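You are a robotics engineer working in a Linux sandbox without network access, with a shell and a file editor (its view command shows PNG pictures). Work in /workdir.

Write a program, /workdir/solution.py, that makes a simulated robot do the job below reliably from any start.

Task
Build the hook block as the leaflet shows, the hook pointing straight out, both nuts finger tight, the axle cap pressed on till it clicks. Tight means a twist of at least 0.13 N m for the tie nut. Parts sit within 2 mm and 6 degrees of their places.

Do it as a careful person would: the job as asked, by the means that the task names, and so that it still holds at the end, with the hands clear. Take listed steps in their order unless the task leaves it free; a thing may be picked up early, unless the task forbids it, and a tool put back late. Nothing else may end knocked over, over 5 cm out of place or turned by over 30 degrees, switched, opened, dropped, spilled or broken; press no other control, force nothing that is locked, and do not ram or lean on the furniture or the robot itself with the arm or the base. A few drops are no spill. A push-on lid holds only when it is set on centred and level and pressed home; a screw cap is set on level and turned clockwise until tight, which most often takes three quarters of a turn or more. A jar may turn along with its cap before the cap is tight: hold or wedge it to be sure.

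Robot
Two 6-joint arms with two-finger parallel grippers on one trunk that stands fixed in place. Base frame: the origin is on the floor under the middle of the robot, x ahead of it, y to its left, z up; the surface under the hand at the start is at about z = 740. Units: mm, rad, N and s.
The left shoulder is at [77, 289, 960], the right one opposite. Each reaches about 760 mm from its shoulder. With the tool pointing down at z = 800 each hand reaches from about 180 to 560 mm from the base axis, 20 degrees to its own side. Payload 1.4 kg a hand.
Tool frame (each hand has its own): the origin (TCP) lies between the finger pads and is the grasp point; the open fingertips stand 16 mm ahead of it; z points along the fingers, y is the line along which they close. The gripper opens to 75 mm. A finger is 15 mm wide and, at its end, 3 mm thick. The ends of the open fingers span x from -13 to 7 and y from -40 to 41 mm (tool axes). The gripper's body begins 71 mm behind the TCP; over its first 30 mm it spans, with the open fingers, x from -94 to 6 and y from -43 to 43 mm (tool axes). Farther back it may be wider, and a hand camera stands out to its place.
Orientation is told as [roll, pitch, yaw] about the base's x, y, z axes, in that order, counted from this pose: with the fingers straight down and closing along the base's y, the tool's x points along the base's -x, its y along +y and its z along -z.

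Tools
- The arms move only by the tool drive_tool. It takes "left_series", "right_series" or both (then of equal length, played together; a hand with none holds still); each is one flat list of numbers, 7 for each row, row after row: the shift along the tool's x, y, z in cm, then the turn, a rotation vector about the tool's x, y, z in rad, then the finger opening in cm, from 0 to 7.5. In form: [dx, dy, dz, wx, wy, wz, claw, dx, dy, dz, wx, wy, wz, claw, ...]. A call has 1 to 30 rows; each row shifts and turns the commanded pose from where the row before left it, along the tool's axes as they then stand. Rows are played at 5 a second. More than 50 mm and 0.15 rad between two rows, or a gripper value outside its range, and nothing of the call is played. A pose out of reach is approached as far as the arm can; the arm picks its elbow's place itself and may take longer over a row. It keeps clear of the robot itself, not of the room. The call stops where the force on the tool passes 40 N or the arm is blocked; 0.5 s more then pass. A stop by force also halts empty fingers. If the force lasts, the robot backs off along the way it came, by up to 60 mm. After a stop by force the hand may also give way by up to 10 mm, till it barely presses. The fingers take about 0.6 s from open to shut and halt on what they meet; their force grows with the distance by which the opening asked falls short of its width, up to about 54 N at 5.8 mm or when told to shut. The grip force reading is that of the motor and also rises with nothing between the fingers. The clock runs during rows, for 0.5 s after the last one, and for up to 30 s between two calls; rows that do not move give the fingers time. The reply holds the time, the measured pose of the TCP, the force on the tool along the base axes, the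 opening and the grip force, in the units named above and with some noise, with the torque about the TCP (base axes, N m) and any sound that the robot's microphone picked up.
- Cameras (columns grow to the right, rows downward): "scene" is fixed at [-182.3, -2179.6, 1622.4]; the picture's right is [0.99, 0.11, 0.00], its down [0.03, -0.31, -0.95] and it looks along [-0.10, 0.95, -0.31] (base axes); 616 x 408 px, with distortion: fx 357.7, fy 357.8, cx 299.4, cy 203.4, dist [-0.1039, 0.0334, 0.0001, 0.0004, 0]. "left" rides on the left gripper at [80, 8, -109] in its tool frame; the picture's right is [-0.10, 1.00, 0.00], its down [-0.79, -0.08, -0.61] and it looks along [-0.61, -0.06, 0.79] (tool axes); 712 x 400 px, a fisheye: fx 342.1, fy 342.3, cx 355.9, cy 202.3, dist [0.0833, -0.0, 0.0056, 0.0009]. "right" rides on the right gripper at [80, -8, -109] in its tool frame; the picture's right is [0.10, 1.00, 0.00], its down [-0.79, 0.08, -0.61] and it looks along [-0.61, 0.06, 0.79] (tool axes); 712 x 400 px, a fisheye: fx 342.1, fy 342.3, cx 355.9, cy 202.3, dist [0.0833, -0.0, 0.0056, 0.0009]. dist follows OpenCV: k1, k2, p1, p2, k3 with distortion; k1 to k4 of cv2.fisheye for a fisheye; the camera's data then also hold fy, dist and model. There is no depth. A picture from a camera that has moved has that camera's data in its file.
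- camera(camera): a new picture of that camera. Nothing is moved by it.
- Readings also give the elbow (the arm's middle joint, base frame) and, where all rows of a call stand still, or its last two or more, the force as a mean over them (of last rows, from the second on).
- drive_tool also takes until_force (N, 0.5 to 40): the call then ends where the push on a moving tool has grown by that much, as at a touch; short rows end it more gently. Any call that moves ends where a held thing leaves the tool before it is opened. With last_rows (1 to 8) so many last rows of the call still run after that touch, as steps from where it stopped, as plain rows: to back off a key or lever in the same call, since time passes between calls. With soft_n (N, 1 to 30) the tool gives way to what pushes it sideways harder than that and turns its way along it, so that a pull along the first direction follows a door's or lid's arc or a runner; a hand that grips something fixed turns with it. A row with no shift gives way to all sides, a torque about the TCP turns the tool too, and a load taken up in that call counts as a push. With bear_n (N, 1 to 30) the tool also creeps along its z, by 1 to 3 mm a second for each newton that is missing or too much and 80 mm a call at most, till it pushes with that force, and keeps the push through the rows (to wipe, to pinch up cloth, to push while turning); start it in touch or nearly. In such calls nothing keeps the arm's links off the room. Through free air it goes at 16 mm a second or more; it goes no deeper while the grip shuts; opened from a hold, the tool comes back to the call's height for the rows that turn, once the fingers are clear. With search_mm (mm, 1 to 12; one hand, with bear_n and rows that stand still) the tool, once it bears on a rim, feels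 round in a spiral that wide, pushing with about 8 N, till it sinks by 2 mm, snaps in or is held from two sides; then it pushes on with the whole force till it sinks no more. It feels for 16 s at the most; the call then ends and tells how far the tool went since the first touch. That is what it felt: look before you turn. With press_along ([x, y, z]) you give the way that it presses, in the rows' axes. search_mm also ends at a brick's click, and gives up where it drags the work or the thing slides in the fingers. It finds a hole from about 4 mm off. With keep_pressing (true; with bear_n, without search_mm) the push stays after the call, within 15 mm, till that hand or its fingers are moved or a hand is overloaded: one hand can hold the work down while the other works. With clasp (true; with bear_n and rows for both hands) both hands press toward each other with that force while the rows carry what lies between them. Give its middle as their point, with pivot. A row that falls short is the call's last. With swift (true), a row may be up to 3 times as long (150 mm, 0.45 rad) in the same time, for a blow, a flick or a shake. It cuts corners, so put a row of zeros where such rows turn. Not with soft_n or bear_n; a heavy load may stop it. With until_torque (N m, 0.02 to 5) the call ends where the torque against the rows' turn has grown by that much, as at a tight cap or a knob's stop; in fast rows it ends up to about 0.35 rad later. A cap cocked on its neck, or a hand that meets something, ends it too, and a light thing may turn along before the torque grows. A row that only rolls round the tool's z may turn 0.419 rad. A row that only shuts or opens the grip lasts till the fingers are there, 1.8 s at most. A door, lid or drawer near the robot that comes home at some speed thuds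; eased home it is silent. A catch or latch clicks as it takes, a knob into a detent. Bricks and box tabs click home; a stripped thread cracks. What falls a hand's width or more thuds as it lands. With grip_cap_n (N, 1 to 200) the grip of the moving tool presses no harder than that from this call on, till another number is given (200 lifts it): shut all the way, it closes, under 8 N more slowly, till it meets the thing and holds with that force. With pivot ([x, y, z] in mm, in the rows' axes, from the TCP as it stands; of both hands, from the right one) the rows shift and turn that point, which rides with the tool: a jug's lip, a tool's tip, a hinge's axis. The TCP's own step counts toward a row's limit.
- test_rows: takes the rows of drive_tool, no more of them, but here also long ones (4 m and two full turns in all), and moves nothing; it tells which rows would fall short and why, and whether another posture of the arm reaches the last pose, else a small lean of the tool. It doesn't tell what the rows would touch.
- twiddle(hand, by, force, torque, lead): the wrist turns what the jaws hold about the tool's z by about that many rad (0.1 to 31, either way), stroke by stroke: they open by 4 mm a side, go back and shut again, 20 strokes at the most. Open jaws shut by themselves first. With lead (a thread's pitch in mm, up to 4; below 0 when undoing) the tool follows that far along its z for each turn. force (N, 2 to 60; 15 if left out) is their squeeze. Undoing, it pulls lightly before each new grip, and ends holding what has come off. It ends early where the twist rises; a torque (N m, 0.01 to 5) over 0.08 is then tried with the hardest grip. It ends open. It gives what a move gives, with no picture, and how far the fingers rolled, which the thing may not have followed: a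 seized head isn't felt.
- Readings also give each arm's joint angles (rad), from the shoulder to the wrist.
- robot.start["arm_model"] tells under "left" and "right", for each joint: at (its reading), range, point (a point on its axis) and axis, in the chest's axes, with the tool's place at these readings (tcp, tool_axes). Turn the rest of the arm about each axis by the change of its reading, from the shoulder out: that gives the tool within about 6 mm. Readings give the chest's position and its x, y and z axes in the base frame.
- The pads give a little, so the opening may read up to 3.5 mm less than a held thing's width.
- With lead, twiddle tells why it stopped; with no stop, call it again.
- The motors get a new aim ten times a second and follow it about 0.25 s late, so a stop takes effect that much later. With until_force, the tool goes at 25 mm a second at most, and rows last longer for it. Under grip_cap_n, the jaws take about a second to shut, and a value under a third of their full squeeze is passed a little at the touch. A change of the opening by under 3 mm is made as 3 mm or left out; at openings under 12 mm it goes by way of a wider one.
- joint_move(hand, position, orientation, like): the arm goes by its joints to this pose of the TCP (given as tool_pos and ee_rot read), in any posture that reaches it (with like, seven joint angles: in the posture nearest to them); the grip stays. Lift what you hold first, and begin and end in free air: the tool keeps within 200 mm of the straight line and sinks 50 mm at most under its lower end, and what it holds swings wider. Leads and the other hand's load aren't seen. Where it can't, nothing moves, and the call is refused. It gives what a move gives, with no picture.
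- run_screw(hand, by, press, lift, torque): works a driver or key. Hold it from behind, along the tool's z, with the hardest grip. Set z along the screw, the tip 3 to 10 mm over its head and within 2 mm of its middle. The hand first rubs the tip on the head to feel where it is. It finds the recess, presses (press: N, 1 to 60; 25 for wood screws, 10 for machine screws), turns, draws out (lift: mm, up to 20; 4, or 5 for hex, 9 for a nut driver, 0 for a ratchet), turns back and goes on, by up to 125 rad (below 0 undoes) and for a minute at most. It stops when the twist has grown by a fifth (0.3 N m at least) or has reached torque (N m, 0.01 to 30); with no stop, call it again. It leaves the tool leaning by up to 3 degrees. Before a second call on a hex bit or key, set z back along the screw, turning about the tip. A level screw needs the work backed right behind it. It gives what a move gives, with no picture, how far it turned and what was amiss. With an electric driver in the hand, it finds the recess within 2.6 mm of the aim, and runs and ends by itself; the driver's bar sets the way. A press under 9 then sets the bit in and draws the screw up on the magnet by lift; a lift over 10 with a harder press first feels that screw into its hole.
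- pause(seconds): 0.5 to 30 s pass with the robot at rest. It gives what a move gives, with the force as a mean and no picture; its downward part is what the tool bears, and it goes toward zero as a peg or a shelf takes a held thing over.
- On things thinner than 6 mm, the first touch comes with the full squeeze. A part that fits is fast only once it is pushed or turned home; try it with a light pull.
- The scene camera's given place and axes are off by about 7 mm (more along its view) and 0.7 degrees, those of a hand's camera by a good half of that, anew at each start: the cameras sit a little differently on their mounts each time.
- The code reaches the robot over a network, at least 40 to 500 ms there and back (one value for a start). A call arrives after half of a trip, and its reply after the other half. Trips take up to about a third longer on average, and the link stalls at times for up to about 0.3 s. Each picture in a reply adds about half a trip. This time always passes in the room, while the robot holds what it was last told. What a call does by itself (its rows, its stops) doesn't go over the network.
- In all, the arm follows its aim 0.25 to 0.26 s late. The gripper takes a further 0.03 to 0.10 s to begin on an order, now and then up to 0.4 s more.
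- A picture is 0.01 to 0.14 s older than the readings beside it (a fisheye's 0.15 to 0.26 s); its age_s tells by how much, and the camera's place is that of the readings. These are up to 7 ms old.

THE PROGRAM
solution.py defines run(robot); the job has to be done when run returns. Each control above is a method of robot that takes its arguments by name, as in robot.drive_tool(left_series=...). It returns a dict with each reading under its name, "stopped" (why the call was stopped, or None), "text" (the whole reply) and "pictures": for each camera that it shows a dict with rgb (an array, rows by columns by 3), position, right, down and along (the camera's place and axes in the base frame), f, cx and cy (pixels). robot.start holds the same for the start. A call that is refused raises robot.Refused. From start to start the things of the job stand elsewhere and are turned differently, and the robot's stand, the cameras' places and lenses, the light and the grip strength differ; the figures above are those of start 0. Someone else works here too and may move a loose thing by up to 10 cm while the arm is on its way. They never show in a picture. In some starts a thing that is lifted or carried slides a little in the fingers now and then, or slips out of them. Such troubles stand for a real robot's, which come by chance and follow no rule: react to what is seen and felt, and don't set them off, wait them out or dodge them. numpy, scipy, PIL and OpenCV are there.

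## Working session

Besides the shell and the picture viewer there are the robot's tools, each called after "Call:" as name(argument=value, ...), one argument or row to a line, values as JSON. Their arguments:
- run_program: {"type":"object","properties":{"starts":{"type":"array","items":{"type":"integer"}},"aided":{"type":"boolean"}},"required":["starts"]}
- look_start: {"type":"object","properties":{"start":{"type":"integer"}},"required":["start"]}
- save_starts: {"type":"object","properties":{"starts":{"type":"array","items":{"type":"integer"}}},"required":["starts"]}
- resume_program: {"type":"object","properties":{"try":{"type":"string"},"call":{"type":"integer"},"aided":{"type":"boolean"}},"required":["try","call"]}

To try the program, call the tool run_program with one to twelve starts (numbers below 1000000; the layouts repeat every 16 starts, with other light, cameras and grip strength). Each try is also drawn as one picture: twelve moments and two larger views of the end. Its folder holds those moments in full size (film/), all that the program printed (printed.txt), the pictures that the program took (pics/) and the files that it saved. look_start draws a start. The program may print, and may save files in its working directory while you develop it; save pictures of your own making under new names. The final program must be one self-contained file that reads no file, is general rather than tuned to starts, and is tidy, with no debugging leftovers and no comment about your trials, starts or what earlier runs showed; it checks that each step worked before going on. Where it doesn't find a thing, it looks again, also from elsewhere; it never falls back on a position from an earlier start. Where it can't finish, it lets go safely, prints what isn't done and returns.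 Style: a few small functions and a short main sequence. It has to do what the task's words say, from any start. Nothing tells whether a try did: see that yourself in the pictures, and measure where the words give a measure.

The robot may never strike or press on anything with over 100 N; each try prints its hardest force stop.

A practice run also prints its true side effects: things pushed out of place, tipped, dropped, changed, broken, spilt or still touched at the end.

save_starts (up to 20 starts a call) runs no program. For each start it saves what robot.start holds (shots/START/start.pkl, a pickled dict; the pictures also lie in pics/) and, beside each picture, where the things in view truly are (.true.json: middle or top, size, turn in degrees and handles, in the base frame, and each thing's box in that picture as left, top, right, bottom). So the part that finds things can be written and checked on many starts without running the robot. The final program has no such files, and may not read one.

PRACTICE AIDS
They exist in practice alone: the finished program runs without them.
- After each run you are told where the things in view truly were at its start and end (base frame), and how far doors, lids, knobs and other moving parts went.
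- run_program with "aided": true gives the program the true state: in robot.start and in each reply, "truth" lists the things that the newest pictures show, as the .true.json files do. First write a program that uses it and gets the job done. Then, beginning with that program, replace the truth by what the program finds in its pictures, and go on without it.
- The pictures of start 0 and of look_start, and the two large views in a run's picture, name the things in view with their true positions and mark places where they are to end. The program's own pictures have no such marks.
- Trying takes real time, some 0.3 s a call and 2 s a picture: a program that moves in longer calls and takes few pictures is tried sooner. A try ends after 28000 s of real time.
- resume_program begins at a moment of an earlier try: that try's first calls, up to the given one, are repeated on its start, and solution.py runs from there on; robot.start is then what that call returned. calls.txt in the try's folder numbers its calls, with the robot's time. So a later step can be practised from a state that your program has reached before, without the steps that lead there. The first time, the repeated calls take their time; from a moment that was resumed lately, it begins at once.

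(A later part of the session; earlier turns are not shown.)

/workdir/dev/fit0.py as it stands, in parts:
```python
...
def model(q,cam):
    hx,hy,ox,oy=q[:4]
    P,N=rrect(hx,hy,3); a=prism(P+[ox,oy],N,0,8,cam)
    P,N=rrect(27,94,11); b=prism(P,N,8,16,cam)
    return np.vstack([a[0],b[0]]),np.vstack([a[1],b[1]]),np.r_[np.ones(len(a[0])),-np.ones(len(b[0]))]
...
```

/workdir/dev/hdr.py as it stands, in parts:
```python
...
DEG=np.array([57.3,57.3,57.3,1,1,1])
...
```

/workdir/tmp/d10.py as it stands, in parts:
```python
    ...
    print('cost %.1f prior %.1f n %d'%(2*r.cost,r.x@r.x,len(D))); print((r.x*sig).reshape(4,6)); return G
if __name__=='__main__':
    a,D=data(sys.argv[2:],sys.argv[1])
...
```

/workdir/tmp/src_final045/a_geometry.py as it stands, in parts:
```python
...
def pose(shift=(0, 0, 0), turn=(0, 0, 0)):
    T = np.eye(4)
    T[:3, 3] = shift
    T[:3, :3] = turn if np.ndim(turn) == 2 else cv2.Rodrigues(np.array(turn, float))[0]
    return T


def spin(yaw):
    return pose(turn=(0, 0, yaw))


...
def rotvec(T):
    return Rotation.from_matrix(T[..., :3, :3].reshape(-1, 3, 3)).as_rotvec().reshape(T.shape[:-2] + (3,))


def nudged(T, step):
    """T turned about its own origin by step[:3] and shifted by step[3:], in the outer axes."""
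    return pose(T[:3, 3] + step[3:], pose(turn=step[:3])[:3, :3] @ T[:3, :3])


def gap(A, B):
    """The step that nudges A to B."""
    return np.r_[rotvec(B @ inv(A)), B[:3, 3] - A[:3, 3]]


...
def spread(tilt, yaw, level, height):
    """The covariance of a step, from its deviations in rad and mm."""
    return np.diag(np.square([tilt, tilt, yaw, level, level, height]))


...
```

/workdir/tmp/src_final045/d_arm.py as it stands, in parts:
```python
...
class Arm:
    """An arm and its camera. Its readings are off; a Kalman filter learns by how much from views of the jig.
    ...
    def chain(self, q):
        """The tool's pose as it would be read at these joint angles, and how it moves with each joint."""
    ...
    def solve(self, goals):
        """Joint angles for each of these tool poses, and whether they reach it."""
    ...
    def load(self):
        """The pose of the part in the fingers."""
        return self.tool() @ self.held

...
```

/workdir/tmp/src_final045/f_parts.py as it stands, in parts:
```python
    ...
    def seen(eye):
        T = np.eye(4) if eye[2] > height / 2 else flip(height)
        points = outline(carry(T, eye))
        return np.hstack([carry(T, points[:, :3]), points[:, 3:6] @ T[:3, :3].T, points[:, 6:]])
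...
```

```bash
cd /workdir && for r in 047_start77 047_start157; do python3 tmp/d8.py $r right > /dev/null & done; wait; python3 tmp/d8.py 047_start140 left >/dev/null; cat > tmp/d11.py <<'E'
exec(open('/workdir/dev/hdr.py').read())
np.set_printoptions(precision=3)
side=sys.argv[1]; L=[]
for run in sys.argv[2:]:
    out,A,jig=pickle.load(open(f'/workdir/tmp/kin_{run}_{side}.pkl','rb'))
    a=Arm.__new__(Arm); a.__dict__.update(A)
    J=pose((*jig['centre'][:2],740),(0,0,np.radians(jig['yaw']+90))); seen=[]
    for n,tag,m,q,reading,tool,told,w in out:
        g=gap(reading,J@tool)*DEG
        if m>.6 and norm(g)<45 and all(norm(q-s)>.15 for s in seen):
            seen.append(q); goal=J@tool@inv(reading)@a.chain(q)[0]; p=q.copy()
            for _ in range(10):
                T,M=a.chain(p); p=p+np.linalg.solve(M.T,gap(T,goal))
            h=-a.sign*q[0]; R=spin(h)[:3,:3]
            L.append((q[2],run[-3:],n,tag[:12].ljust(12),q.round(2),(p-q).round(3),np.r_[g[:3]@R,g[3:]@R].round(1),w))
for l in sorted(L,key=lambda l:l[0]): print(*l[1:])
E
python3 tmp/d11.py right 047_start141 047_start77 047_start157; echo;  python3 tmp/d11.py left 047_start140
```

```text
157 507 align drille [ 0.59  1.08  0.71  1.36  1.4  -1.  ] [ 0.013 -0.129  0.248 -0.246 -0.     0.033] [ 0.2 -6.9 -1.1 10.8  7.2 -2.6] 53.8
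141 319 align spacer [ 0.6   0.92  0.88  1.45  1.56 -1.78] [ 0.022 -0.084  0.174 -0.201  0.005  0.048] [-0.3 -6.3 -1.4 10.4  9.5 -6.1] 19.1
157 294 align spacer [ 0.6   0.9   0.91  1.43  1.56 -1.78] [ 0.018 -0.069  0.141 -0.176 -0.003  0.041] [ 0.1 -6.  -1.3 11.4  9.  -4.7] 19.0
141 307 inspect wash [0.6  0.89 0.92 1.32 1.65 0.57] [ 0.019 -0.091  0.179 -0.201  0.001  0.047] [ 0.2 -6.7 -1.6 11.4 10.1 -6.7] 74.5
t77 378 align spacer [0.35 0.92 0.93 1.4  1.32 1.63] [ 0.005 -0.085  0.17  -0.202 -0.002  0.035] [ 0.  -6.2 -1.7 11.4  2.6 -5.1] 18.9
t77 364 inspect wash [0.6  0.88 0.93 1.32 1.65 0.57] [ 0.018 -0.094  0.184 -0.205  0.001  0.043] [ 0.2 -6.8 -1.4 11.1  9.8 -6.9] 74.5
157 279 inspect wash [0.6  0.89 0.94 1.32 1.65 0.56] [ 0.018 -0.084  0.169 -0.194  0.     0.043] [ 0.2 -6.5 -1.4 11.5  9.7 -7.1] 74.6
t77 482 inspect cros [0.44 0.85 0.98 1.29 1.63 0.4 ] [ 0.012 -0.091  0.175 -0.199 -0.001  0.038] [ 0.3 -6.7 -1.4 10.5  7.2 -6.6] 74.9
141 416 inspect cros [0.44 0.85 1.   1.27 1.63 0.41] [ 0.012 -0.093  0.177 -0.199 -0.002  0.038] [ 0.3 -6.7 -1.5  9.7  7.2 -6.1] 74.8
t77 569 align drille [ 0.52  0.92  1.    1.13  1.24 -1.04] [ 0.016 -0.123  0.224 -0.234  0.005  0.04 ] [ 0.1 -6.9 -1.2  5.2  8.   1.3] 53.5
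157 379 inspect cros [0.44 0.84 1.01 1.28 1.63 0.4 ] [ 0.016 -0.084  0.16  -0.187 -0.001  0.038] [ 0.3 -6.5 -1.3 10.7  8.6 -5.8] 74.9
141 15 survey       [0.52 0.77 1.04 1.45 1.57 1.37] [ 0.025 -0.094  0.17  -0.195  0.001  0.046] [-0.1 -6.8 -1.2  9.9 10.7 -5.5] 75.1
t77 391 enter spacer [0.35 0.91 1.06 1.28 1.32 1.63] [ 0.016 -0.093  0.179 -0.21   0.012  0.044] [-0.7 -6.6 -1.5  8.2  5.3 -4.4] 18.9
157 15 survey       [0.52 0.76 1.06 1.44 1.57 1.37] [ 0.025 -0.097  0.172 -0.197  0.003  0.046] [-0.3 -7.  -1.2  9.5 10.4 -5.2] 75.0
t77 341 align washer [ 0.6   0.87  1.08  0.91  1.49 -0.2 ] [ 0.018 -0.09   0.174 -0.198  0.006  0.042] [ 0.5 -6.4 -1.4  7.   9.6  1. ] 35.7
157 256 align washer [ 0.6   0.87  1.08  0.92  1.5  -0.2 ] [ 0.019 -0.082  0.158 -0.185  0.004  0.039] [ 0.6 -6.1 -1.1  7.8 10.8  1.2] 35.5
157 19 survey       [ 0.63  0.74  1.1   1.42  1.58 -1.32] [ 0.025 -0.089  0.154 -0.177 -0.001  0.052] [-0.1 -6.4 -1.6  6.2 11.2 -4.3] 75.0
141 19 survey       [ 0.63  0.73  1.11  1.42  1.58 -1.32] [ 0.027 -0.089  0.155 -0.176  0.002  0.055] [-0.2 -6.4 -1.6  6.  11.5 -4.1] 75.1
157 531 peek drilled [ 0.66  0.84  1.12  1.22  1.44 -0.92] [ 0.026 -0.083  0.163 -0.194 -0.001  0.047] [ 0.2 -6.2 -1.2  7.4 12.8 -6.7] 53.8
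t77 19 survey       [ 0.62  0.72  1.12  1.41  1.58 -1.33] [ 0.026 -0.095  0.163 -0.184 -0.     0.056] [-0.1 -6.6 -1.7  5.6 11.6 -4.3] 74.9
t77 15 survey       [0.52 0.71 1.14 1.41 1.57 1.36] [ 0.029 -0.099  0.168 -0.189  0.005  0.053] [-0.4 -6.9 -1.4  7.6 11.5 -4.2] 74.9
141 609 peek drilled [ 0.66  0.81  1.14  1.17  1.44 -0.94] [ 0.028 -0.09   0.171 -0.196  0.008  0.051] [-0.1 -6.2 -1.3  5.6 12.7 -4.2] 53.6
141 289 align washer [ 0.59  0.84  1.15  0.83  1.48 -0.2 ] [ 0.023 -0.087  0.163 -0.187  0.009  0.042] [ 0.5 -6.1 -1.1  5.8 12.   2.9] 35.7
t77 359 enter washer [ 0.6   0.89  1.18  0.78  1.49 -0.2 ] [ 0.021 -0.09   0.173 -0.199  0.008  0.042] [ 0.4 -6.4 -1.2  5.3 10.8  2.2] 35.7
157 274 enter washer [ 0.6   0.88  1.18  0.79  1.5  -0.19] [ 0.02  -0.082  0.155 -0.183  0.006  0.041] [ 0.5 -6.1 -1.2  6.1 10.6  2.6] 35.5
141 813 align nut    [ 0.48  0.78  1.21  0.95  1.37 -0.55] [ 0.019 -0.097  0.171 -0.193  0.008  0.039] [ 0.2 -6.3 -1.2  4.6  8.8  1.8] 18.6
141 386 sound crossh [ 0.4   0.86  1.22  1.1   1.39 -1.18] [ 0.01  -0.087  0.166 -0.193 -0.001  0.036] [ 0.1 -6.2 -1.4  5.   5.2 -3.4] 31.9
t77 452 sound crossh [ 0.41  0.86  1.23  1.09  1.4  -1.18] [ 0.012 -0.089  0.168 -0.197 -0.002  0.038] [ 0.2 -6.4 -1.4  5.2  6.6 -3.4] 31.8
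141 294 align washer [ 0.59  0.83  1.25  0.72  1.48 -0.19] [ 0.022 -0.089  0.165 -0.19   0.011  0.041] [ 0.4 -6.3 -1.1  4.  11.2  4.3] 35.7
157 359 sound crossh [ 0.4   0.84  1.25  1.08  1.4  -1.18] [ 0.012 -0.08   0.15  -0.18  -0.004  0.033] [ 0.3 -5.9 -1.2  5.4  6.5 -3.2] 31.8
t77 793 align nut    [ 0.48  0.75  1.25  0.92  1.36 -0.54] [ 0.017 -0.098  0.171 -0.195  0.005  0.04 ] [ 0.4 -6.4 -1.3  4.2  8.7  2.1] 18.5
157 744 align nut    [ 0.48  0.75  1.26  0.91  1.36 -0.56] [ 0.015 -0.093  0.162 -0.184  0.004  0.039] [ 0.4 -6.2 -1.3  4.   7.7  2.6] 18.6
141 861 align nut    [ 0.49  0.79  1.31  0.82  1.36 -0.55] [ 0.025 -0.073  0.125 -0.156  0.008  0.043] [ 0.3 -5.5 -1.   5.8 12.2  3.8] 18.6
157 410 peek drilled [ 0.58  0.72  1.35  1.    1.25 -0.98] [ 0.025 -0.089  0.162 -0.196  0.002  0.043] [ 0.3 -6.3 -0.9  4.3 11.6 -1.6] 53.6
t77 17 survey       [0.57 0.6  1.41 0.91 1.58 0.02] [ 0.032 -0.109  0.168 -0.179  0.015  0.055] [ 0.1 -6.9 -1.4  1.2 13.7  3.3] 74.9
141 17 survey       [0.57 0.59 1.43 0.9  1.59 0.03] [ 0.031 -0.105  0.158 -0.168  0.012  0.055] [ 0.3 -6.7 -1.4  1.2 13.8  4.1] 75.1
157 17 survey       [0.57 0.59 1.43 0.9  1.59 0.03] [ 0.032 -0.108  0.165 -0.176  0.012  0.051] [ 0.3 -6.9 -1.2  0.9 13.9  3.5] 75.0
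t77 13 survey       [-0.28  0.35  1.54  1.26  1.56 -0.28] [-0.027 -0.123  0.146 -0.154 -0.01   0.   ] [ 0.5 -7.5 -1.5 -0.1 -7.  -0.3] 74.9
141 13 survey       [-0.29  0.34  1.56  1.24  1.57 -0.29] [-0.028 -0.118  0.137 -0.145 -0.012 -0.002] [ 0.6 -7.2 -1.5 -0.2 -7.1  0.3] 75.1
157 13 survey       [-0.29  0.33  1.56  1.24  1.56 -0.29] [-0.028 -0.119  0.141 -0.151 -0.014 -0.004] [ 0.7 -7.4 -1.3  0.1 -6.9 -0.6] 75.0

140 34 survey       [ 0.87  0.85  0.87  1.33  1.61 -1.32] [-0.035  0.084 -0.126  0.124 -0.03  -0.173] [-1.3  4.9 -8.  -1.1 13.  -8. ] 75.0
140 120 inspect shea [0.81 0.91 0.88 1.28 1.75 1.75] [-0.032  0.076 -0.113  0.11  -0.025 -0.169] [ -1.2   5.8  -7.8 -13.7  10.8  -8. ] 74.9
140 118 inspect shea [0.81 0.88 0.92 1.16 1.7  0.93] [-0.033  0.072 -0.104  0.108 -0.029 -0.169] [ -0.4   5.5  -7.9 -12.9  15.6  -7.2] 74.9
140 38 survey       [0.79 0.81 0.94 1.31 1.6  1.39] [-0.027  0.066 -0.094  0.102 -0.025 -0.166] [ -1.1   4.3  -8.  -12.9  10.3  -5.2] 75.0
140 122 inspect shea [0.82 0.86 0.96 1.09 1.61 0.16] [-0.034  0.065 -0.09   0.102 -0.031 -0.169] [ 0.1  4.6 -7.9 -8.9 18.7 -7.4] 74.9
140 149 align sheave [0.73 0.83 1.1  1.15 1.61 1.65] [-0.028  0.071 -0.102  0.109 -0.026 -0.166] [ -1.3   4.7  -8.  -12.1   8.9  -6.2] 30.4
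140 243 align sheave [ 0.9   0.78  1.19  1.1   1.58 -1.58] [-0.04   0.067 -0.088  0.107 -0.028 -0.177] [-1.4  4.8 -7.9 -1.8 13.4 -9.5] 30.9
140 154 align sheave [0.74 0.8  1.21 1.02 1.63 1.66] [-0.031  0.065 -0.091  0.103 -0.024 -0.166] [ -0.9   4.8  -7.8 -12.3  10.3  -7.2] 30.4
140 248 align sheave [ 0.87  0.76  1.29  0.98  1.52 -1.62] [-0.036  0.066 -0.088  0.109 -0.028 -0.174] [-1.   4.3 -8.  -1.3 11.2 -9.3] 30.9
140 182 align washer [ 0.8   0.7   1.36  0.6   1.51 -0.08] [-0.032  0.059 -0.075  0.097 -0.039 -0.175] [  2.1   3.9  -8.1  -5.5  17.3 -11.6] 36.3
140 36 survey       [0.84 0.59 1.4  0.74 1.58 0.04] [-0.032  0.055 -0.063  0.09  -0.034 -0.172] [  1.8   4.6  -8.1  -7.3  16.7 -10.4] 75.0
140 213 align bush   [ 1.06  0.74  1.46  0.7   2.09 -1.72] [-0.044  0.049 -0.056  0.074 -0.034 -0.188] [ -0.3   9.   -7.2   0.2  15.3 -13.9] 22.9
140 32 survey       [-0.28  0.33  1.56  1.24  1.56 -0.29] [ 0.004  0.058 -0.066  0.08  -0.049 -0.132] [-3.   3.9 -7.7 -0.8 -4.  -0.5] 75.0
```

```bash
cd /workdir && for r in 047_start145 047_start147 047_start142 047_start149; do python3 tmp/d8.py $r right > /dev/null &  python3 tmp/d8.py $r left > /dev/null; wait; done; python3 tmp/d8.py 047_start141 left > /dev/null; for r in 047_start145 047_start147 047_start142 047_start149; do for s in left right; do echo $r $s; python3 tmp/d11.py $s $r | cut -c5-| awk 'NR%2==0 || /survey/'; done; done; python3 tmp/d11.py left 047_start141
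```

```text
047_start145 left
34 survey       [ 0.85  0.81  0.97  1.41  1.61 -1.33] [ 0.008 -0.047  0.084 -0.084 -0.038 -0.016] [-2.2 -2.6 -1.3  3.4 -9.5 -3.2] 75.0
38 survey       [0.77 0.8  0.99 1.4  1.6  1.38] [ 0.014 -0.064  0.113 -0.105 -0.022 -0.011] [-1.3 -3.2 -1.4  0.2 -9.9 -0.3] 75.0
80 align bush   [0.7  0.85 1.13 1.22 1.59 0.98] [ 0.006 -0.058  0.105 -0.104 -0.025 -0.013] [-1.5 -3.3 -1.1  0.3 -6.4 -1.3] 22.9
452 align nut    [0.68 0.83 1.21 1.12 1.35 1.76] [ 0.013 -0.057  0.102 -0.106 -0.015 -0.011] [-0.9 -3.7 -1.4 -1.1 -8.4  1.9] 18.6
66 inspect wash [0.77 0.69 1.28 1.12 1.7  0.78] [ 0.014 -0.053  0.089 -0.092 -0.025 -0.013] [-1.4 -3.2 -1.6  0.5 -9.5 -0.5] 75.0
279 align washer [ 0.88  0.73  1.33  1.12  1.61 -1.45] [ 0.007 -0.041  0.072 -0.083 -0.034 -0.011] [-2.  -2.9 -1.   2.8 -8.6 -2.8] 36.1
246 align sheave [ 0.87  0.63  1.48  1.08  1.59 -1.46] [ 0.012 -0.038  0.065 -0.077 -0.036 -0.012] [ -2.1  -2.8  -1.3   2.4 -10.7  -3.1] 30.6
32 survey       [-0.28  0.33  1.56  1.24  1.56 -0.29] [-0.027 -0.056  0.071 -0.076 -0.046 -0.05 ] [-2.5 -3.6 -1.4  0.8  3.2 -1.8] 75.0
36 survey       [0.81 0.39 1.71 0.75 1.6  0.02] [ 0.016 -0.04   0.057 -0.069 -0.022 -0.011] [-1.1 -3.  -1.9  1.7 -9.7  1.6] 75.0
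047_start145 right
422 peek drilled [ 0.75  0.79  1.18  1.05  1.55 -0.83] [-0.034  0.097 -0.122  0.149  0.014 -0.025] [ -0.8   7.1  -0.5 -12.6 -18.1 -10.7] 53.7
340 align spacer [ 0.91  0.7   1.2   0.96  1.44 -0.66] [-0.034  0.079 -0.088  0.144  0.019 -0.03 ] [ -1.3   7.6  -0.6 -17.2 -20.  -14.4] 18.9
424 align drille [ 0.84  0.64  1.41  0.96  1.56 -0.74] [-0.041  0.076 -0.082  0.128  0.015 -0.03 ] [ -0.8   7.   -0.7 -14.4 -20.3  -8.8] 53.7
19 survey       [ 0.82  0.48  1.48  1.05  1.56 -1.37] [-0.047  0.079 -0.082  0.131  0.008 -0.036] [ -0.5   7.3  -0.6 -13.4 -20.6 -10.3] 75.0
15 survey       [0.72 0.47 1.48 1.08 1.55 1.33] [-0.033  0.082 -0.087  0.129  0.025 -0.026] [ -1.4   7.1  -0.5 -10.5 -17.6 -10.8] 75.0
309 align spacer [ 0.79  0.53  1.49  1.    1.56 -0.78] [-0.044  0.073 -0.077  0.124  0.014 -0.031] [ -0.8   7.   -0.8 -13.7 -20.3  -7.2] 19.1
13 survey       [-0.28  0.34  1.55  1.25  1.57 -0.28] [ 0.022  0.092 -0.107  0.119 -0.002  0.034] [-0.1  6.  -0.7 -2.2  8.6  0.3] 75.0
420 peek drilled [ 0.94  0.53  1.63  0.86  1.56 -0.64] [-0.047  0.065 -0.058  0.117  0.017 -0.035] [ -0.9   7.1  -0.7 -17.  -21.4  -7.8] 53.7
397 inspect cros [0.61 0.32 1.81 0.78 1.63 0.6 ] [-0.036  0.076 -0.073  0.112  0.016 -0.022] [ -1.    6.7  -1.   -9.9 -16.4  -8.7] 74.8
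17 survey       [ 0.77  0.15  2.    0.53  1.56 -0.  ] [-0.054  0.072 -0.049  0.1   -0.006 -0.043] [ -0.4   7.   -0.7 -12.9 -19.9 -15.3] 75.0
391 enter crossh [0.39 0.42 2.18 0.36 1.36 1.96] [-0.026  0.077 -0.097  0.141  0.026 -0.016] [ -1.5   6.7  -0.8  -4.  -13.1 -12.3] 31.9
370 sound crossh [0.31 0.39 2.24 0.32 1.28 1.88] [-0.022  0.076 -0.095  0.135  0.025 -0.012] [ -1.5   6.4  -0.8  -1.9 -11.1 -11.9] 31.9
047_start147 left
96 inspect wash [0.67 0.93 0.85 1.25 1.65 0.58] [-0.001 -0.014  0.039 -0.021  0.019  0.083] [ 0.5 -0.2  4.9 -0.9  0.7 -3.5] 75.0
36 survey       [ 0.71  0.9   0.87  1.03  1.58 -0.01] [ 0.002 -0.016  0.043 -0.024  0.018  0.08 ] [-0.5  0.1  4.6 -3.  -1.5 -3.6] 75.0
34 survey       [ 0.77  0.85  0.9   1.39  1.57 -1.34] [-0.002 -0.015  0.039 -0.025  0.01   0.078] [ 0.5 -0.   4.6 -5.5  1.4 -2.8] 75.0
38 survey       [0.66 0.83 0.93 1.38 1.56 1.35] [ 0.004 -0.009  0.025 -0.012  0.018  0.083] [ 1.   0.3  4.5  0.9  0.5 -3.1] 75.0
75 align washer [ 0.6   1.02  0.94  0.69  1.18 -0.69] [-0.003 -0.006  0.027 -0.013  0.014  0.076] [-1.2  2.   4.1 -5.3  1.4 -4.9] 36.6
305 align washer [ 0.65  0.9   1.1   0.53  1.48 -0.18] [ 0.002 -0.01   0.032 -0.019  0.02   0.077] [-1.6  0.6  4.2 -4.  -1.  -4. ] 36.8
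274 align sheave [ 0.67  0.83  1.27  0.41  1.35 -0.4 ] [ 0.001  0.001  0.017 -0.006  0.016  0.077] [-1.8  1.7  4.  -5.1 -1.  -6.2] 29.4
32 survey       [-0.28  0.33  1.56  1.25  1.57 -0.28] [-0.007 -0.015  0.019 -0.015 -0.     0.075] [-0.  -0.6  4.7 -2.2 -1.  -0.2] 75.0
047_start147 right
466 align drille [0.38 0.96 0.89 1.3  1.58 1.95] [-0.012 -0.003  0.01   0.007 -0.001 -0.012] [ 0.1  0.8  0.  -4.1 -5.5 -1.4] 53.6
133 inspect bush [0.5  0.89 0.92 1.18 1.65 0.5 ] [-0.011  0.009 -0.002  0.012 -0.014 -0.01 ] [ 0.7  1.1  0.1 -3.3 -3.3 -3.6] 75.0
15 survey       [0.42 0.82 0.94 1.36 1.58 1.36] [-0.007  0.007 -0.002  0.006 -0.009 -0.011] [ 0.5  0.7  0.2 -1.6 -1.9 -2.3] 75.0
19 survey       [ 0.51  0.82  0.95  1.34  1.59 -1.35] [-0.012  0.023 -0.029  0.033 -0.007 -0.009] [ 0.4  1.5 -0.1 -2.5 -4.3 -3.1] 75.0
112 align bush   [ 0.48  0.88  1.07  0.85  1.38 -0.53] [-0.013  0.021 -0.024  0.032 -0.013 -0.015] [ 0.4  1.5  0.3 -3.1 -4.9 -5. ] 23.0
241 align bush   [0.52 0.81 1.18 0.74 1.68 0.24] [-0.01   0.007  0.     0.012 -0.016 -0.013] [ 0.6  1.2  0.5 -3.9 -3.2 -4.5] 22.3
147 align sheave [ 0.52  0.75  1.24  0.76  1.38 -0.48] [-0.011  0.017 -0.014  0.029 -0.013 -0.016] [ 0.3  1.6  0.5 -4.1 -3.9 -5.2] 28.3
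361 align spacer [ 0.47  0.72  1.34  0.49  1.05 -0.67] [-0.009  0.018 -0.019  0.037 -0.009 -0.016] [-0.   1.5  0.4 -3.1 -3.9 -5.6] 19.1
17 survey       [0.46 0.56 1.46 0.77 1.59 0.01] [-0.013  0.009 -0.004  0.017 -0.016 -0.012] [ 0.7  1.3  0.2 -3.7 -3.5 -3.5] 75.0
13 survey       [-0.28  0.33  1.56  1.25  1.57 -0.28] [-0.006  0.009 -0.008  0.013 -0.026 -0.003] [ 1.5  0.8 -0.2 -1.1  2.4 -0.6] 75.0
047_start142 left
38 survey       [0.71 0.84 0.89 1.38 1.54 1.23] [ 0.001 -0.007  0.021  0.     0.037  0.149] [ 2.   0.9  8.5  1.8  3.8 -3.6] 75.0
34 survey       [ 0.82  0.83  0.92  1.37  1.55 -1.47] [-0.007 -0.002  0.016  0.005  0.029  0.143] [  1.6   1.1   8.6 -11.1   6.8  -1.6] 75.0
76 inspect wash [0.72 0.86 0.96 1.18 1.63 0.56] [-0.005 -0.011  0.03  -0.006  0.032  0.145] [ 0.8  0.1  8.8 -1.3  2.8 -3. ] 74.8
53 align washer [ 0.7   0.89  1.05  0.76  1.4  -0.46] [-0.007 -0.002  0.018  0.002  0.027  0.141] [-1.9  2.2  8.3 -7.3  2.8 -4.8] 35.6
36 survey       [ 0.76  0.79  1.07  0.92  1.55 -0.13] [-0.002 -0.005  0.021  0.001  0.029  0.142] [-1.2  1.   8.3 -5.6 -0.3 -4. ] 75.0
132 align sheave [0.65 0.88 1.11 1.03 1.5  1.81] [-0.004  0.007  0.     0.016  0.033  0.146] [ 1.   1.7  8.8  1.9  9.8 -5.1] 30.4
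208 align bush   [ 0.65  0.79  1.27  0.56  1.19 -0.71] [-0.006 -0.005  0.013  0.016  0.031  0.143] [ -2.2   4.3   7.9 -10.5   3.3  -4.5] 23.1
32 survey       [-0.28  0.33  1.56  1.24  1.56 -0.28] [-0.005 -0.     0.002  0.003  0.015  0.145] [ 0.8  0.3  8.6 -2.8 -2.4 -0.2] 75.0
047_start142 right
350 align spacer [0.48 0.92 0.94 1.25 1.33 1.78] [ 0.011 -0.007  0.016 -0.013  0.02   0.019] [-1.1  0.  -0.5 -0.3  2.5 -2.4] 18.9
19 survey       [ 0.54  0.82  0.95  1.37  1.57 -1.35] [-0.003 -0.014  0.031 -0.024  0.003  0.007] [-0.1 -0.4 -0.6 -1.1 -1.6 -1.5] 75.0
15 survey       [0.46 0.8  0.98 1.36 1.57 1.35] [ 0.004 -0.013  0.029 -0.023  0.006  0.01 ] [-0.3 -0.4 -0.4 -0.3  0.8 -1.8] 75.0
92 align bush   [ 0.57  0.87  1.05  1.11  1.41 -1.  ] [-0.003 -0.012  0.029 -0.023  0.003  0.006] [-0.2 -0.2 -0.5 -1.6 -1.8 -2. ] 22.9
566 align axle c [0.45 0.84 1.13 1.17 1.56 1.75] [ 0.005 -0.013  0.026 -0.023  0.009  0.014] [-0.5 -0.5 -0.5 -0.3  1.  -1.3] 25.1
526 align nut    [ 0.61  0.79  1.18  0.81  1.4  -0.41] [ 0.002 -0.017  0.04  -0.03   0.012  0.006] [-0.5 -0.3 -0.5 -2.6 -0.8 -2.4] 18.7
336 inspect spac [0.44 0.72 1.22 1.07 1.63 0.42] [ 0.004 -0.016  0.032 -0.025  0.004  0.009] [-0.2 -0.5 -0.3 -1.5  1.5 -1.2] 74.6
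417 inspect cros [0.35 0.64 1.35 1.01 1.62 0.34] [ 0.004 -0.017  0.031 -0.025  0.002  0.01 ] [-0.1 -0.6 -0.4 -1.5  1.5 -1. ] 74.8
236 align sheave [ 0.56  0.61  1.52  0.67  1.39 -0.46] [ 0.002 -0.01   0.027 -0.019  0.005  0.005] [-0.2 -0.1 -0.3 -3.   0.1 -2.3] 31.7
13 survey       [-0.29  0.34  1.54  1.26  1.56 -0.28] [-0.004 -0.018  0.025 -0.021 -0.012  0.007] [ 0.7 -0.8 -0.6 -1.4  0.8 -0.9] 75.0
17 survey       [0.5  0.42 1.67 0.72 1.58 0.01] [ 0.    -0.012  0.023 -0.017  0.005  0.008] [-0.1 -0.4 -0.5 -2.1 -0.5 -1.1] 75.0
047_start149 left
34 survey       [ 0.75  0.82  0.96  1.42  1.52 -1.39] [ 0.039 -0.043  0.068 -0.086  0.038 -0.013] [  2.1  -3.6  -3.1   9.  -11.1   2.6] 75.0
38 survey       [0.65 0.79 1.01 1.4  1.52 1.31] [ 0.05  -0.066  0.105 -0.114  0.063 -0.003] [  3.5  -4.4  -3.2   2.4 -11.5  -2.2] 75.0
322 inspect spac [0.57 0.71 1.25 1.13 1.61 0.62] [ 0.041 -0.064  0.104 -0.114  0.051 -0.013] [ 2.9 -4.3 -2.8  2.3 -8.4 -1. ] 75.0
529 align nut    [0.47 0.75 1.28 1.19 1.51 1.57] [ 0.041 -0.062  0.099 -0.11   0.054 -0.015] [ 3.  -4.3 -3.3  0.1 -8.7 -1.5] 18.7
240 align washer [ 0.65  0.69  1.43  0.74  1.4  -0.32] [ 0.04  -0.051  0.085 -0.11   0.052 -0.014] [ 3.  -4.6 -2.   4.9 -9.2  2.6] 35.8
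36 survey       [ 0.7   0.53  1.52  0.83  1.49 -0.05] [ 0.047 -0.05   0.071 -0.096  0.057 -0.008] [  3.2  -4.4  -2.1   4.8 -10.    3.1] 75.0
32 survey       [-0.29  0.34  1.55  1.25  1.56 -0.29] [ 0.008 -0.074  0.094 -0.093  0.036 -0.044] [ 2.2 -4.2 -2.9 -0.6  5.5 -0.9] 75.0
047_start149 right
19 survey       [ 0.69  0.74  1.07  1.34  1.58 -1.32] [ 0.001 -0.009  0.023 -0.032 -0.013 -0.046] [ 0.7 -1.   2.7  4.4  2.2 -2.9] 75.0
15 survey       [0.61 0.75 1.08 1.34 1.58 1.39] [ 0.011 -0.021  0.047 -0.051 -0.001 -0.042] [ 0.1 -1.4  3.1 -0.5  4.8 -3. ] 75.0
51 align washer [ 0.7   0.79  1.19  1.03  1.43 -0.8 ] [ 0.001 -0.012  0.031 -0.038 -0.007 -0.05 ] [ 0.  -1.5  2.9  3.1  0.3 -2.6] 36.5
174 align bush   [ 0.78  0.76  1.26  1.13  1.58 -1.78] [ 0.008  0.003  0.007 -0.022 -0.007 -0.045] [ 0.4 -0.6  3.   5.1  5.1 -3.4] 22.9
406 enter drille [ 0.66  0.77  1.31  0.96  1.42 -0.85] [ 0.005 -0.009  0.028 -0.039 -0.008 -0.049] [ 0.1 -1.6  3.1  3.5  1.9 -3.1] 53.6
428 align nut    [0.48 0.7  1.36 1.1  1.57 1.59] [ 0.01  -0.017  0.031 -0.04  -0.003 -0.045] [ 0.2 -1.5  3.2 -0.5  5.  -0.4] 18.6
146 align washer [ 0.65  0.66  1.44  0.73  1.33 -0.55] [ 0.003 -0.012  0.028 -0.035 -0.001 -0.049] [-0.8 -1.8  2.7  2.2 -0.4 -1.1] 36.7
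390 peek drilled [ 0.74  0.59  1.53  0.9   1.43 -0.77] [ 0.012 -0.008  0.025 -0.036 -0.002 -0.041] [-0.2 -1.4  3.   2.9  3.9 -2.9] 53.6
13 survey       [-0.28  0.33  1.55  1.25  1.57 -0.28] [-0.006 -0.035  0.042 -0.039 -0.025 -0.057] [ 1.3 -1.9  3.  -0.5 -0.  -0.3] 75.0
17 survey       [0.64 0.36 1.75 0.71 1.58 0.04] [ 0.009 -0.015  0.028 -0.035 -0.002 -0.046] [-0.7 -1.2  3.   0.5  1.8 -0.9] 75.0
457 align nut    [ 0.72  0.51  1.79  0.14  1.36 -0.17] [ 0.009 -0.009  0.023 -0.03   0.005 -0.057] [-2.3 -1.6  2.8  0.3  1.3 -0.2] 18.5
141 53 align washer [ 0.66  1.02  0.78  1.19  1.38 -0.87] [ 0.006  0.071 -0.117  0.096  0.052 -0.027] [ 3.1  2.6 -1.5 -2.5  6.5 -4.9] 36.0
141 83 align washer [0.58 1.   0.85 1.3  1.61 1.92] [ 0.012  0.049 -0.076  0.062  0.054 -0.018] [ 3.1  2.  -1.7 -2.7  3.1 -6.2] 35.7
141 38 survey       [0.62 0.85 0.88 1.37 1.52 1.32] [ 0.012  0.036 -0.049  0.046  0.053 -0.021] [ 3.1  1.9 -1.8 -3.6  3.6 -6.5] 75.1
141 941 align nut    [ 0.71  0.95  0.89  0.9   1.4  -0.28] [ 0.006  0.042 -0.057  0.06   0.054 -0.025] [ 3.4  2.4 -0.5 -3.9  6.6 -8.4] 18.3
141 1032 inspect cros [0.75 0.89 0.92 1.2  1.61 0.78] [ 0.004  0.028 -0.027  0.035  0.049 -0.03 ] [ 3.   2.1 -1.6 -4.9  7.2 -6.9] 74.8
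141 34 survey       [ 0.72  0.82  0.94  1.34  1.54 -1.39] [ 0.005  0.058 -0.087  0.076  0.05  -0.026] [ 2.9  2.7 -1.7 -0.5  6.  -2.2] 75.1
141 101 inspect wash [0.63 0.88 0.95 1.17 1.61 0.66] [ 0.008  0.041 -0.055  0.053  0.049 -0.024] [ 2.9  2.3 -1.4 -3.4  5.4 -5.5] 74.8
141 116 align bush   [ 0.72  0.91  1.    1.18  1.52 -1.87] [ 0.007  0.055 -0.082  0.074  0.055 -0.027] [ 3.2  2.6 -1.8 -0.8  5.4 -3.6] 22.6
141 791 enter drille [ 0.63  0.92  1.04  0.87  1.2  -0.85] [ 0.007  0.042 -0.058  0.064  0.056 -0.028] [ 3.5  2.2 -1.  -3.3  6.5 -8.2] 53.6
141 976 align nut    [ 0.64  0.86  1.05  1.18  1.53 -1.42] [ 0.011  0.041 -0.06   0.057  0.057 -0.022] [ 3.3  2.1 -1.8 -0.4  4.4 -1.2] 18.6
141 370 inspect spac [0.54 0.81 1.06 1.11 1.6  0.56] [ 0.01   0.031 -0.04   0.044  0.048 -0.022] [ 2.9  2.  -1.4 -3.2  4.4 -4.3] 75.1
141 150 align sheave [ 0.72  0.84  1.1   1.17  1.49 -1.6 ] [ 0.007  0.046 -0.061  0.061  0.054 -0.025] [ 3.1  2.5 -1.8 -1.3  5.7 -3.7] 31.3
141 1003 align axle c [0.48 0.89 1.1  1.06 1.28 1.82] [ 0.012  0.034 -0.05   0.049  0.054 -0.019] [ 3.2  1.5 -1.5 -2.5  1.6 -8.4] 25.2
141 218 align bush   [ 0.8   0.86  1.16  1.02  1.76 -1.8 ] [ 0.002  0.036 -0.045  0.048  0.054 -0.027] [ 3.2  2.5 -1.4 -1.3  7.  -2. ] 22.6
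141 163 enter sheave [ 0.68  0.84  1.18  1.06  1.42 -1.65] [ 0.008  0.047 -0.063  0.065  0.055 -0.025] [ 3.2  2.6 -1.8 -1.7  5.4 -4.6] 31.3
141 184 align washer [ 0.61  0.76  1.27  0.69  1.36 -0.36] [ 0.01   0.031 -0.037  0.046  0.05  -0.029] [ 3.3  2.  -0.9 -2.7  4.6 -7.4] 35.4
141 355 align spacer [ 0.51  0.65  1.34  0.83  1.25 -0.72] [ 0.007  0.032 -0.046  0.061  0.052 -0.027] [ 3.3  2.2 -0.9 -3.   6.5 -4.6] 18.8
141 36 survey       [ 0.67  0.6   1.38  0.78  1.51 -0.04] [ 0.009  0.032 -0.034  0.045  0.048 -0.028] [ 3.1  2.3 -1.  -3.1  5.  -6.2] 75.1
141 32 survey       [-0.28  0.34  1.55  1.25  1.56 -0.28] [ 0.02   0.018 -0.016  0.027  0.027 -0.01 ] [ 1.5  1.6 -1.7 -2.2 -1.3 -0.4] 75.1
```

```bash
cd /workdir && cat > tmp/d12.py <<'E'
exec(open('/workdir/dev/hdr.py').read())
from scipy.optimize import least_squares
np.set_printoptions(precision=3)
def data(run,side):
    D=[]
    out,A,jig=pickle.load(open(f'/workdir/tmp/kin_{run}_{side}.pkl','rb'))
    a=Arm.__new__(Arm); a.__dict__.update(A); a.q_seen=np.full(6,99.)
    J=pose((*jig['centre'][:2],740),(0,0,np.radians(jig['yaw']+90))); seen=[]
    for n,tag,m,q,reading,tool,told,w in out:
        g=gap(reading,J@tool)*DEG
        if m>.52 and norm(g)<45 and not('align dr' in tag or 'enter dr' in tag) and all(norm(q-s)>.06 for s in seen):
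            seen.append(q); W=np.linalg.cholesky(inv(inv(told+np.eye(6)*1e-4)+spread(.003,.003,.5,.5))).T
            D.append((n,tag,q,inv(a.chain(q)[0])@reading,tool,W))
    return a,J,D
def ik(a,q,goal):
    p=q.copy()
    for _ in range(6):
        T,M=a.chain(p); g=np.c_[rotvec(goal@inv(T)),(goal-T)[:,:3,3]]; p=p+np.linalg.solve(M.swapaxes(1,2),g[...,None])[...,0]
    return p
def lever(a,q):
    T,motion=a.chain(q); weight=T[...,None,:3,:3]@(-40,0,-110)
    return (motion[...,3:]+np.cross(motion[...,:3],weight))[...,2]/400
def mA(a,q,d,k,e): return pose(e[:3])@a.chain(q+d+k*lever(a,q))[0]
def mC(a,q,d,k,e):
    p=ik(a,q,pose(e[:3])@a.chain(q)[0]); return a.chain(p+d+k*lever(a,p))[0]
def mG(a,q,d,k,e): return pose(e[:3])@a.chain(q+d+k*lever(a,q)+e[3:9]*(q-(0,.6,1.5,1,1.57,0)))[0]
def mP(a,q,d,k,e):
    T=a.chain(q+d+k*lever(a,q))[0]; T[:,:3,3]=a.chain(q+d+e[3:9]+k*lever(a,q))[0][:,:3,3]+e[:3]; return T
def mS(a,q,d,k,e):
    T=a.chain(q+d+k*lever(a,q))[0]; R=a.chain(q)[0][:,:3,3]; T[:,:3,3]+=e[:3]+(R-(400,0,800))@e[3:12].reshape(3,3); return T
MODELS=dict(A=(mA,[30]*3),C=(mC,[30]*3),G=(mG,[30]*3+[.1]*6),P=(mP,[30]*3+[.1]*6),S=(mS,[30]*3+[.1]*9))
def fit(a,J,D,model,extra,show=True):
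    sig=np.r_[[.008,.008,.01,1,1,1]+[.006]*3+[1]*3+[.1]*6+[0,.02,.02,.02,.02,0],extra]
    q=np.array([d[2] for d in D]); fine=np.array([d[3] for d in D]); tool=np.array([d[4] for d in D]); W=np.array([d[5] for d in D])
    def pred(x):
        s=x*sig; return nudged(inv(J),s[:6])@model(a,q,s[12:18],s[18:24],s[24:])@pose(s[9:12],s[6:9])@fine
    def res(x):
        E=tool@inv(pred(x)); return np.r_[(W@np.c_[rotvec(E),E[:,:3,3]][...,None]).ravel(),x]
    r=least_squares(res,np.zeros(len(sig))); s=r.x*sig
    print('cost %.0f prior %.0f n %d'%(2*r.cost,r.x@r.x,len(D)),'d',s[12:18],'k',s[19:23],'e',s[24:])
    return [gap(P,T)*DEG for P,T in zip(pred(r.x),tool)]
if __name__=='__main__':
  for run,side in [('141','right'),('77','right'),('157','right'),('145','right'),('140','left'),('145','left'),('149','left'),('147','left'),('142','right')]:
    a,J,D=data('047_start'+run,side); print(run,side)
    for k,(m,e) in MODELS.items(): print('  ',k,end=' '); fit(a,J,D,m,e)
E
python3 tmp/d12.py
```

```text
141 right
   A cost 460 prior 26 n 23 d [-0.005 -0.012  0.079 -0.163 -0.014  0.021] k [-0.001  0.026 -0.064  0.036] e [-6.438 -9.261  2.475]
   C cost 465 prior 33 n 23 d [ 0.022 -0.011  0.084 -0.163 -0.013  0.023] k [-0.003  0.031 -0.064  0.034] e [ 5.534 -4.093  2.55 ]
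   G cost 335 prior 29 n 23 d [-0.012  0.006  0.054 -0.155 -0.018  0.02 ] k [ 0.057 -0.047 -0.042 -0.006] e [ -6.816 -12.823  -7.973   0.009   0.072   0.023   0.014   0.028  -0.   ]
   P cost 327 prior 37 n 23 d [ 0.006 -0.079  0.053 -0.133 -0.016  0.033] k [-0.07   0.014 -0.015  0.021] e [  2.226  -3.197 -10.112  -0.023  -0.053   0.079  -0.107  -0.014   0.024]
   S cost 175 prior 26 n 23 d [ 0.003  0.04   0.165 -0.311 -0.003  0.03 ] k [-0.006  0.008 -0.029  0.021] e [ 2.325 -0.189 51.375  0.025 -0.003 -0.01  -0.006 -0.     0.001 -0.126 -0.039  0.019]
77 right
   A cost 412 prior 20 n 20 d [-0.01  -0.045  0.057 -0.139 -0.013  0.018] k [-0.019  0.013 -0.064  0.018] e [-11.314  -5.654  -4.617]
   C cost 419 prior 22 n 20 d [ 0.005 -0.036  0.052 -0.138 -0.013  0.019] k [-0.017  0.009 -0.062  0.017] e [-2.447 -2.469 -4.458]
   G cost 320 prior 21 n 20 d [-0.02  -0.034  0.051 -0.132 -0.015  0.016] k [ 0.034 -0.045 -0.04  -0.007] e [ -8.421  -5.738 -14.124   0.015   0.066   0.018   0.007   0.012  -0.001]
   P cost 334 prior 29 n 20 d [-0.025 -0.087  0.04  -0.121 -0.015  0.002] k [-0.071  0.012 -0.04   0.016] e [ -5.874  -1.665 -11.506   0.017  -0.052   0.074  -0.086   0.014   0.047]
   S cost 152 prior 25 n 20 d [-0.005  0.036  0.126 -0.281 -0.008  0.024] k [-0.01   0.004 -0.047  0.008] e [-10.186  -1.192  45.168   0.063  -0.009  -0.008  -0.006  -0.014   0.005  -0.082  -0.066   0.007]
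157 right
   A cost 336 prior 19 n 20 d [-0.005 -0.036  0.092 -0.168 -0.011  0.019] k [-0.015  0.025 -0.054  0.025] e [-8.958 -5.757  4.514]
   C cost 342 prior 26 n 20 d [ 0.02  -0.035  0.096 -0.167 -0.009  0.021] k [-0.018  0.03  -0.054  0.023] e [ 2.907 -0.266  4.631]
   G cost 245 prior 14 n 20 d [-0.011 -0.02   0.067 -0.147 -0.014  0.018] k [ 0.035 -0.027 -0.03  -0.005] e [-7.974 -7.362 -7.172  0.01   0.064  0.021  0.006  0.02  -0.   ]
   P cost 234 prior 31 n 20 d [ 0.006 -0.085  0.057 -0.136 -0.013  0.03 ] k [-0.074  0.016 -0.014  0.01 ] e [-0.648 -0.721 -6.406 -0.021 -0.055  0.087 -0.106 -0.015  0.01 ]
   S cost 122 prior 20 n 20 d [ 0.001  0.022  0.149 -0.29  -0.007  0.026] k [-0.017  0.006 -0.032  0.002] e [-2.006 -1.662 45.433  0.036  0.003  0.002 -0.002 -0.005  0.007 -0.097 -0.041  0.019]
145 right
   A cost 168 prior 17 n 26 d [0.008 0.011 0.002 0.117 0.    0.019] k [-0.008  0.006  0.005 -0.023] e [ 44.98  -15.194 -11.049]
   C cost 229 prior 40 n 26 d [-0.023  0.033  0.     0.12   0.008  0.017] k [-0.001  0.014  0.    -0.016] e [ 47.306 -16.333 -11.005]
   G cost 160 prior 17 n 26 d [ 0.005  0.03   0.006  0.11  -0.     0.018] k [ 0.014 -0.002 -0.    -0.005] e [ 45.383 -14.211  -9.285   0.001   0.006  -0.006  -0.003  -0.006  -0.001]
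   P cost 161 prior 15 n 26 d [0.006 0.029 0.018 0.08  0.    0.019] k [-0.004 -0.001  0.013 -0.023] e [ 43.472 -16.385  -9.33    0.003  -0.011  -0.022   0.04    0.005  -0.015]
   S cost 142 prior 15 n 26 d [ 0.004  0.023 -0.016  0.118  0.002  0.016] k [-0.001 -0.011  0.008 -0.013] e [ 40.294 -15.064  -9.613   0.009   0.001  -0.007  -0.003  -0.007   0.003   0.014   0.012  -0.   ]
140 left
   A cost 70 prior 12 n 15 d [-0.01   0.008 -0.007  0.081 -0.041 -0.146] k [-0.008 -0.007  0.003 -0.008] e [35.72  -0.324 -7.474]
   C cost 79 prior 18 n 15 d [-0.014  0.003 -0.006  0.081 -0.039 -0.145] k [-0.015 -0.009  0.01  -0.007] e [40.969  0.139 -6.411]
   G cost 69 prior 12 n 15 d [-0.01   0.007 -0.008  0.084 -0.04  -0.146] k [-0.005 -0.01   0.006 -0.003] e [36.394 -1.616 -8.294  0.001  0.005  0.001 -0.002 -0.003  0.   ]
   P cost 63 prior 10 n 15 d [-0.008  0.029  0.006  0.058 -0.043 -0.143] k [ 0.005 -0.003 -0.005 -0.002] e [33.402  3.299 -4.906 -0.003  0.003 -0.021  0.031  0.009 -0.008]
   S cost 58 prior 9 n 15 d [-0.009  0.023 -0.023  0.087 -0.038 -0.145] k [ 0.001 -0.007 -0.007 -0.002] e [30.144  3.12  -7.047  0.021  0.001  0.007 -0.    -0.005  0.005  0.005 -0.017  0.008]
145 left
   A cost 81 prior 5 n 22 d [-0.009  0.003  0.007 -0.052 -0.04  -0.032] k [ 0.     0.009 -0.01  -0.011] e [-3.365  7.388 -3.223]
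   C cost 82 prior 5 n 22 d [-0.009  0.004  0.007 -0.052 -0.04  -0.032] k [-0.     0.009 -0.01  -0.011] e [-2.098  6.132 -3.034]
   G cost 77 prior 4 n 22 d [-0.005  0.008 -0.004 -0.048 -0.04  -0.03 ] k [ 0.003  0.004 -0.008 -0.   ] e [-4.09   9.156 -3.208 -0.004  0.002  0.001 -0.002 -0.007 -0.   ]
   P cost 73 prior 6 n 22 d [ 0.    -0.003 -0.005 -0.032 -0.044 -0.022] k [ 0.006  0.01  -0.009 -0.007] e [-4.326 11.535 -4.347 -0.011  0.011  0.008 -0.018  0.008 -0.007]
   S cost 61 prior 3 n 22 d [-0.007  0.012 -0.    -0.052 -0.035 -0.029] k [ 0.006  0.006 -0.011  0.   ] e [-6.194  8.606 -1.333  0.02   0.006 -0.002  0.002 -0.003  0.005 -0.013 -0.013  0.   ]
149 left
   A cost 41 prior 5 n 15 d [ 0.013  0.009  0.004 -0.073  0.046 -0.039] k [ 0.001 -0.    -0.009 -0.006] e [-12.201  -3.199   3.062]
   C cost 41 prior 5 n 15 d [ 0.015  0.009  0.005 -0.072  0.047 -0.038] k [ 0.001  0.001 -0.009 -0.006] e [-10.259  -3.328   2.908]
   G cost 35 prior 5 n 15 d [ 0.014  0.003 -0.004 -0.058  0.047 -0.038] k [ 0.001  0.001  0.    -0.002] e [-11.857  -4.423  -0.744   0.002   0.01    0.007  -0.002  -0.005  -0.001]
   P cost 38 prior 5 n 15 d [ 0.011  0.001 -0.015 -0.043  0.047 -0.042] k [ 0.008 -0.002 -0.011 -0.004] e [-14.008  -3.477   5.67    0.003   0.024   0.008  -0.019  -0.001   0.003]
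   S cost 28 prior 6 n 15 d [ 0.008  0.007 -0.008 -0.062  0.047 -0.044] k [-0.    -0.001 -0.005 -0.008] e [-17.183  -5.194  -0.229   0.029   0.003   0.007   0.006  -0.002  -0.002   0.024  -0.004   0.012]
147 left
   A cost 64 prior 8 n 13 d [-0.001 -0.005 -0.    -0.    -0.     0.081] k [-0.01  -0.012 -0.011 -0.002] e [16.367  5.283 -5.245]
   C cost 64 prior 8 n 13 d [-0.001 -0.005  0.001 -0.001 -0.     0.081] k [-0.01  -0.012 -0.01  -0.002] e [16.872  5.477 -4.912]
   G cost 59 prior 8 n 13 d [-0.     0.008 -0.011  0.017 -0.001  0.082] k [-0.    -0.004 -0.003 -0.001] e [15.897  7.515 -8.634 -0.     0.014  0.01  -0.004  0.001 -0.   ]
   P cost 61 prior 6 n 13 d [-0.006  0.    -0.     0.    -0.     0.077] k [-0.004 -0.01  -0.014 -0.   ] e [14.17   6.776 -3.739  0.009  0.002  0.001  0.002  0.011 -0.006]
   S cost 44 prior 5 n 13 d [-0.005 -0.026  0.014 -0.     0.009  0.076] k [-0.015 -0.01  -0.013  0.004] e [10.11   3.387 -8.863  0.006 -0.028  0.029  0.016  0.009  0.017 -0.01  -0.051  0.022]
142 right
   A cost 108 prior 11 n 32 d [ 0.001 -0.003  0.013 -0.009 -0.009  0.01 ] k [-0.011  0.004 -0.011 -0.021] e [20.585 -3.881 -6.001]
   C cost 108 prior 12 n 32 d [-0.001 -0.003  0.013 -0.008 -0.009  0.01 ] k [-0.011  0.004 -0.01  -0.022] e [20.316 -4.718 -6.   ]
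   G cost 102 prior 10 n 32 d [ 0.     0.002  0.012 -0.007 -0.008  0.01 ] k [-0.002 -0.001 -0.007 -0.002] e [21.323 -3.093 -6.286  0.     0.004 -0.003 -0.005 -0.008 -0.   ]
   P cost 101 prior 9 n 32 d [-0.003 -0.002  0.005 -0.004 -0.006  0.006] k [-0.012  0.004 -0.011 -0.018] e [19.549 -3.208 -4.479  0.004 -0.     0.007 -0.002 -0.008 -0.002]
   S cost 97 prior 9 n 32 d [-0.003  0.002  0.006 -0.009 -0.009  0.006] k [-0.008 -0.    -0.008 -0.012] e [16.475 -5.676 -4.899  0.004  0.016 -0.002 -0.004 -0.006  0.003  0.005 -0.001  0.002]
```

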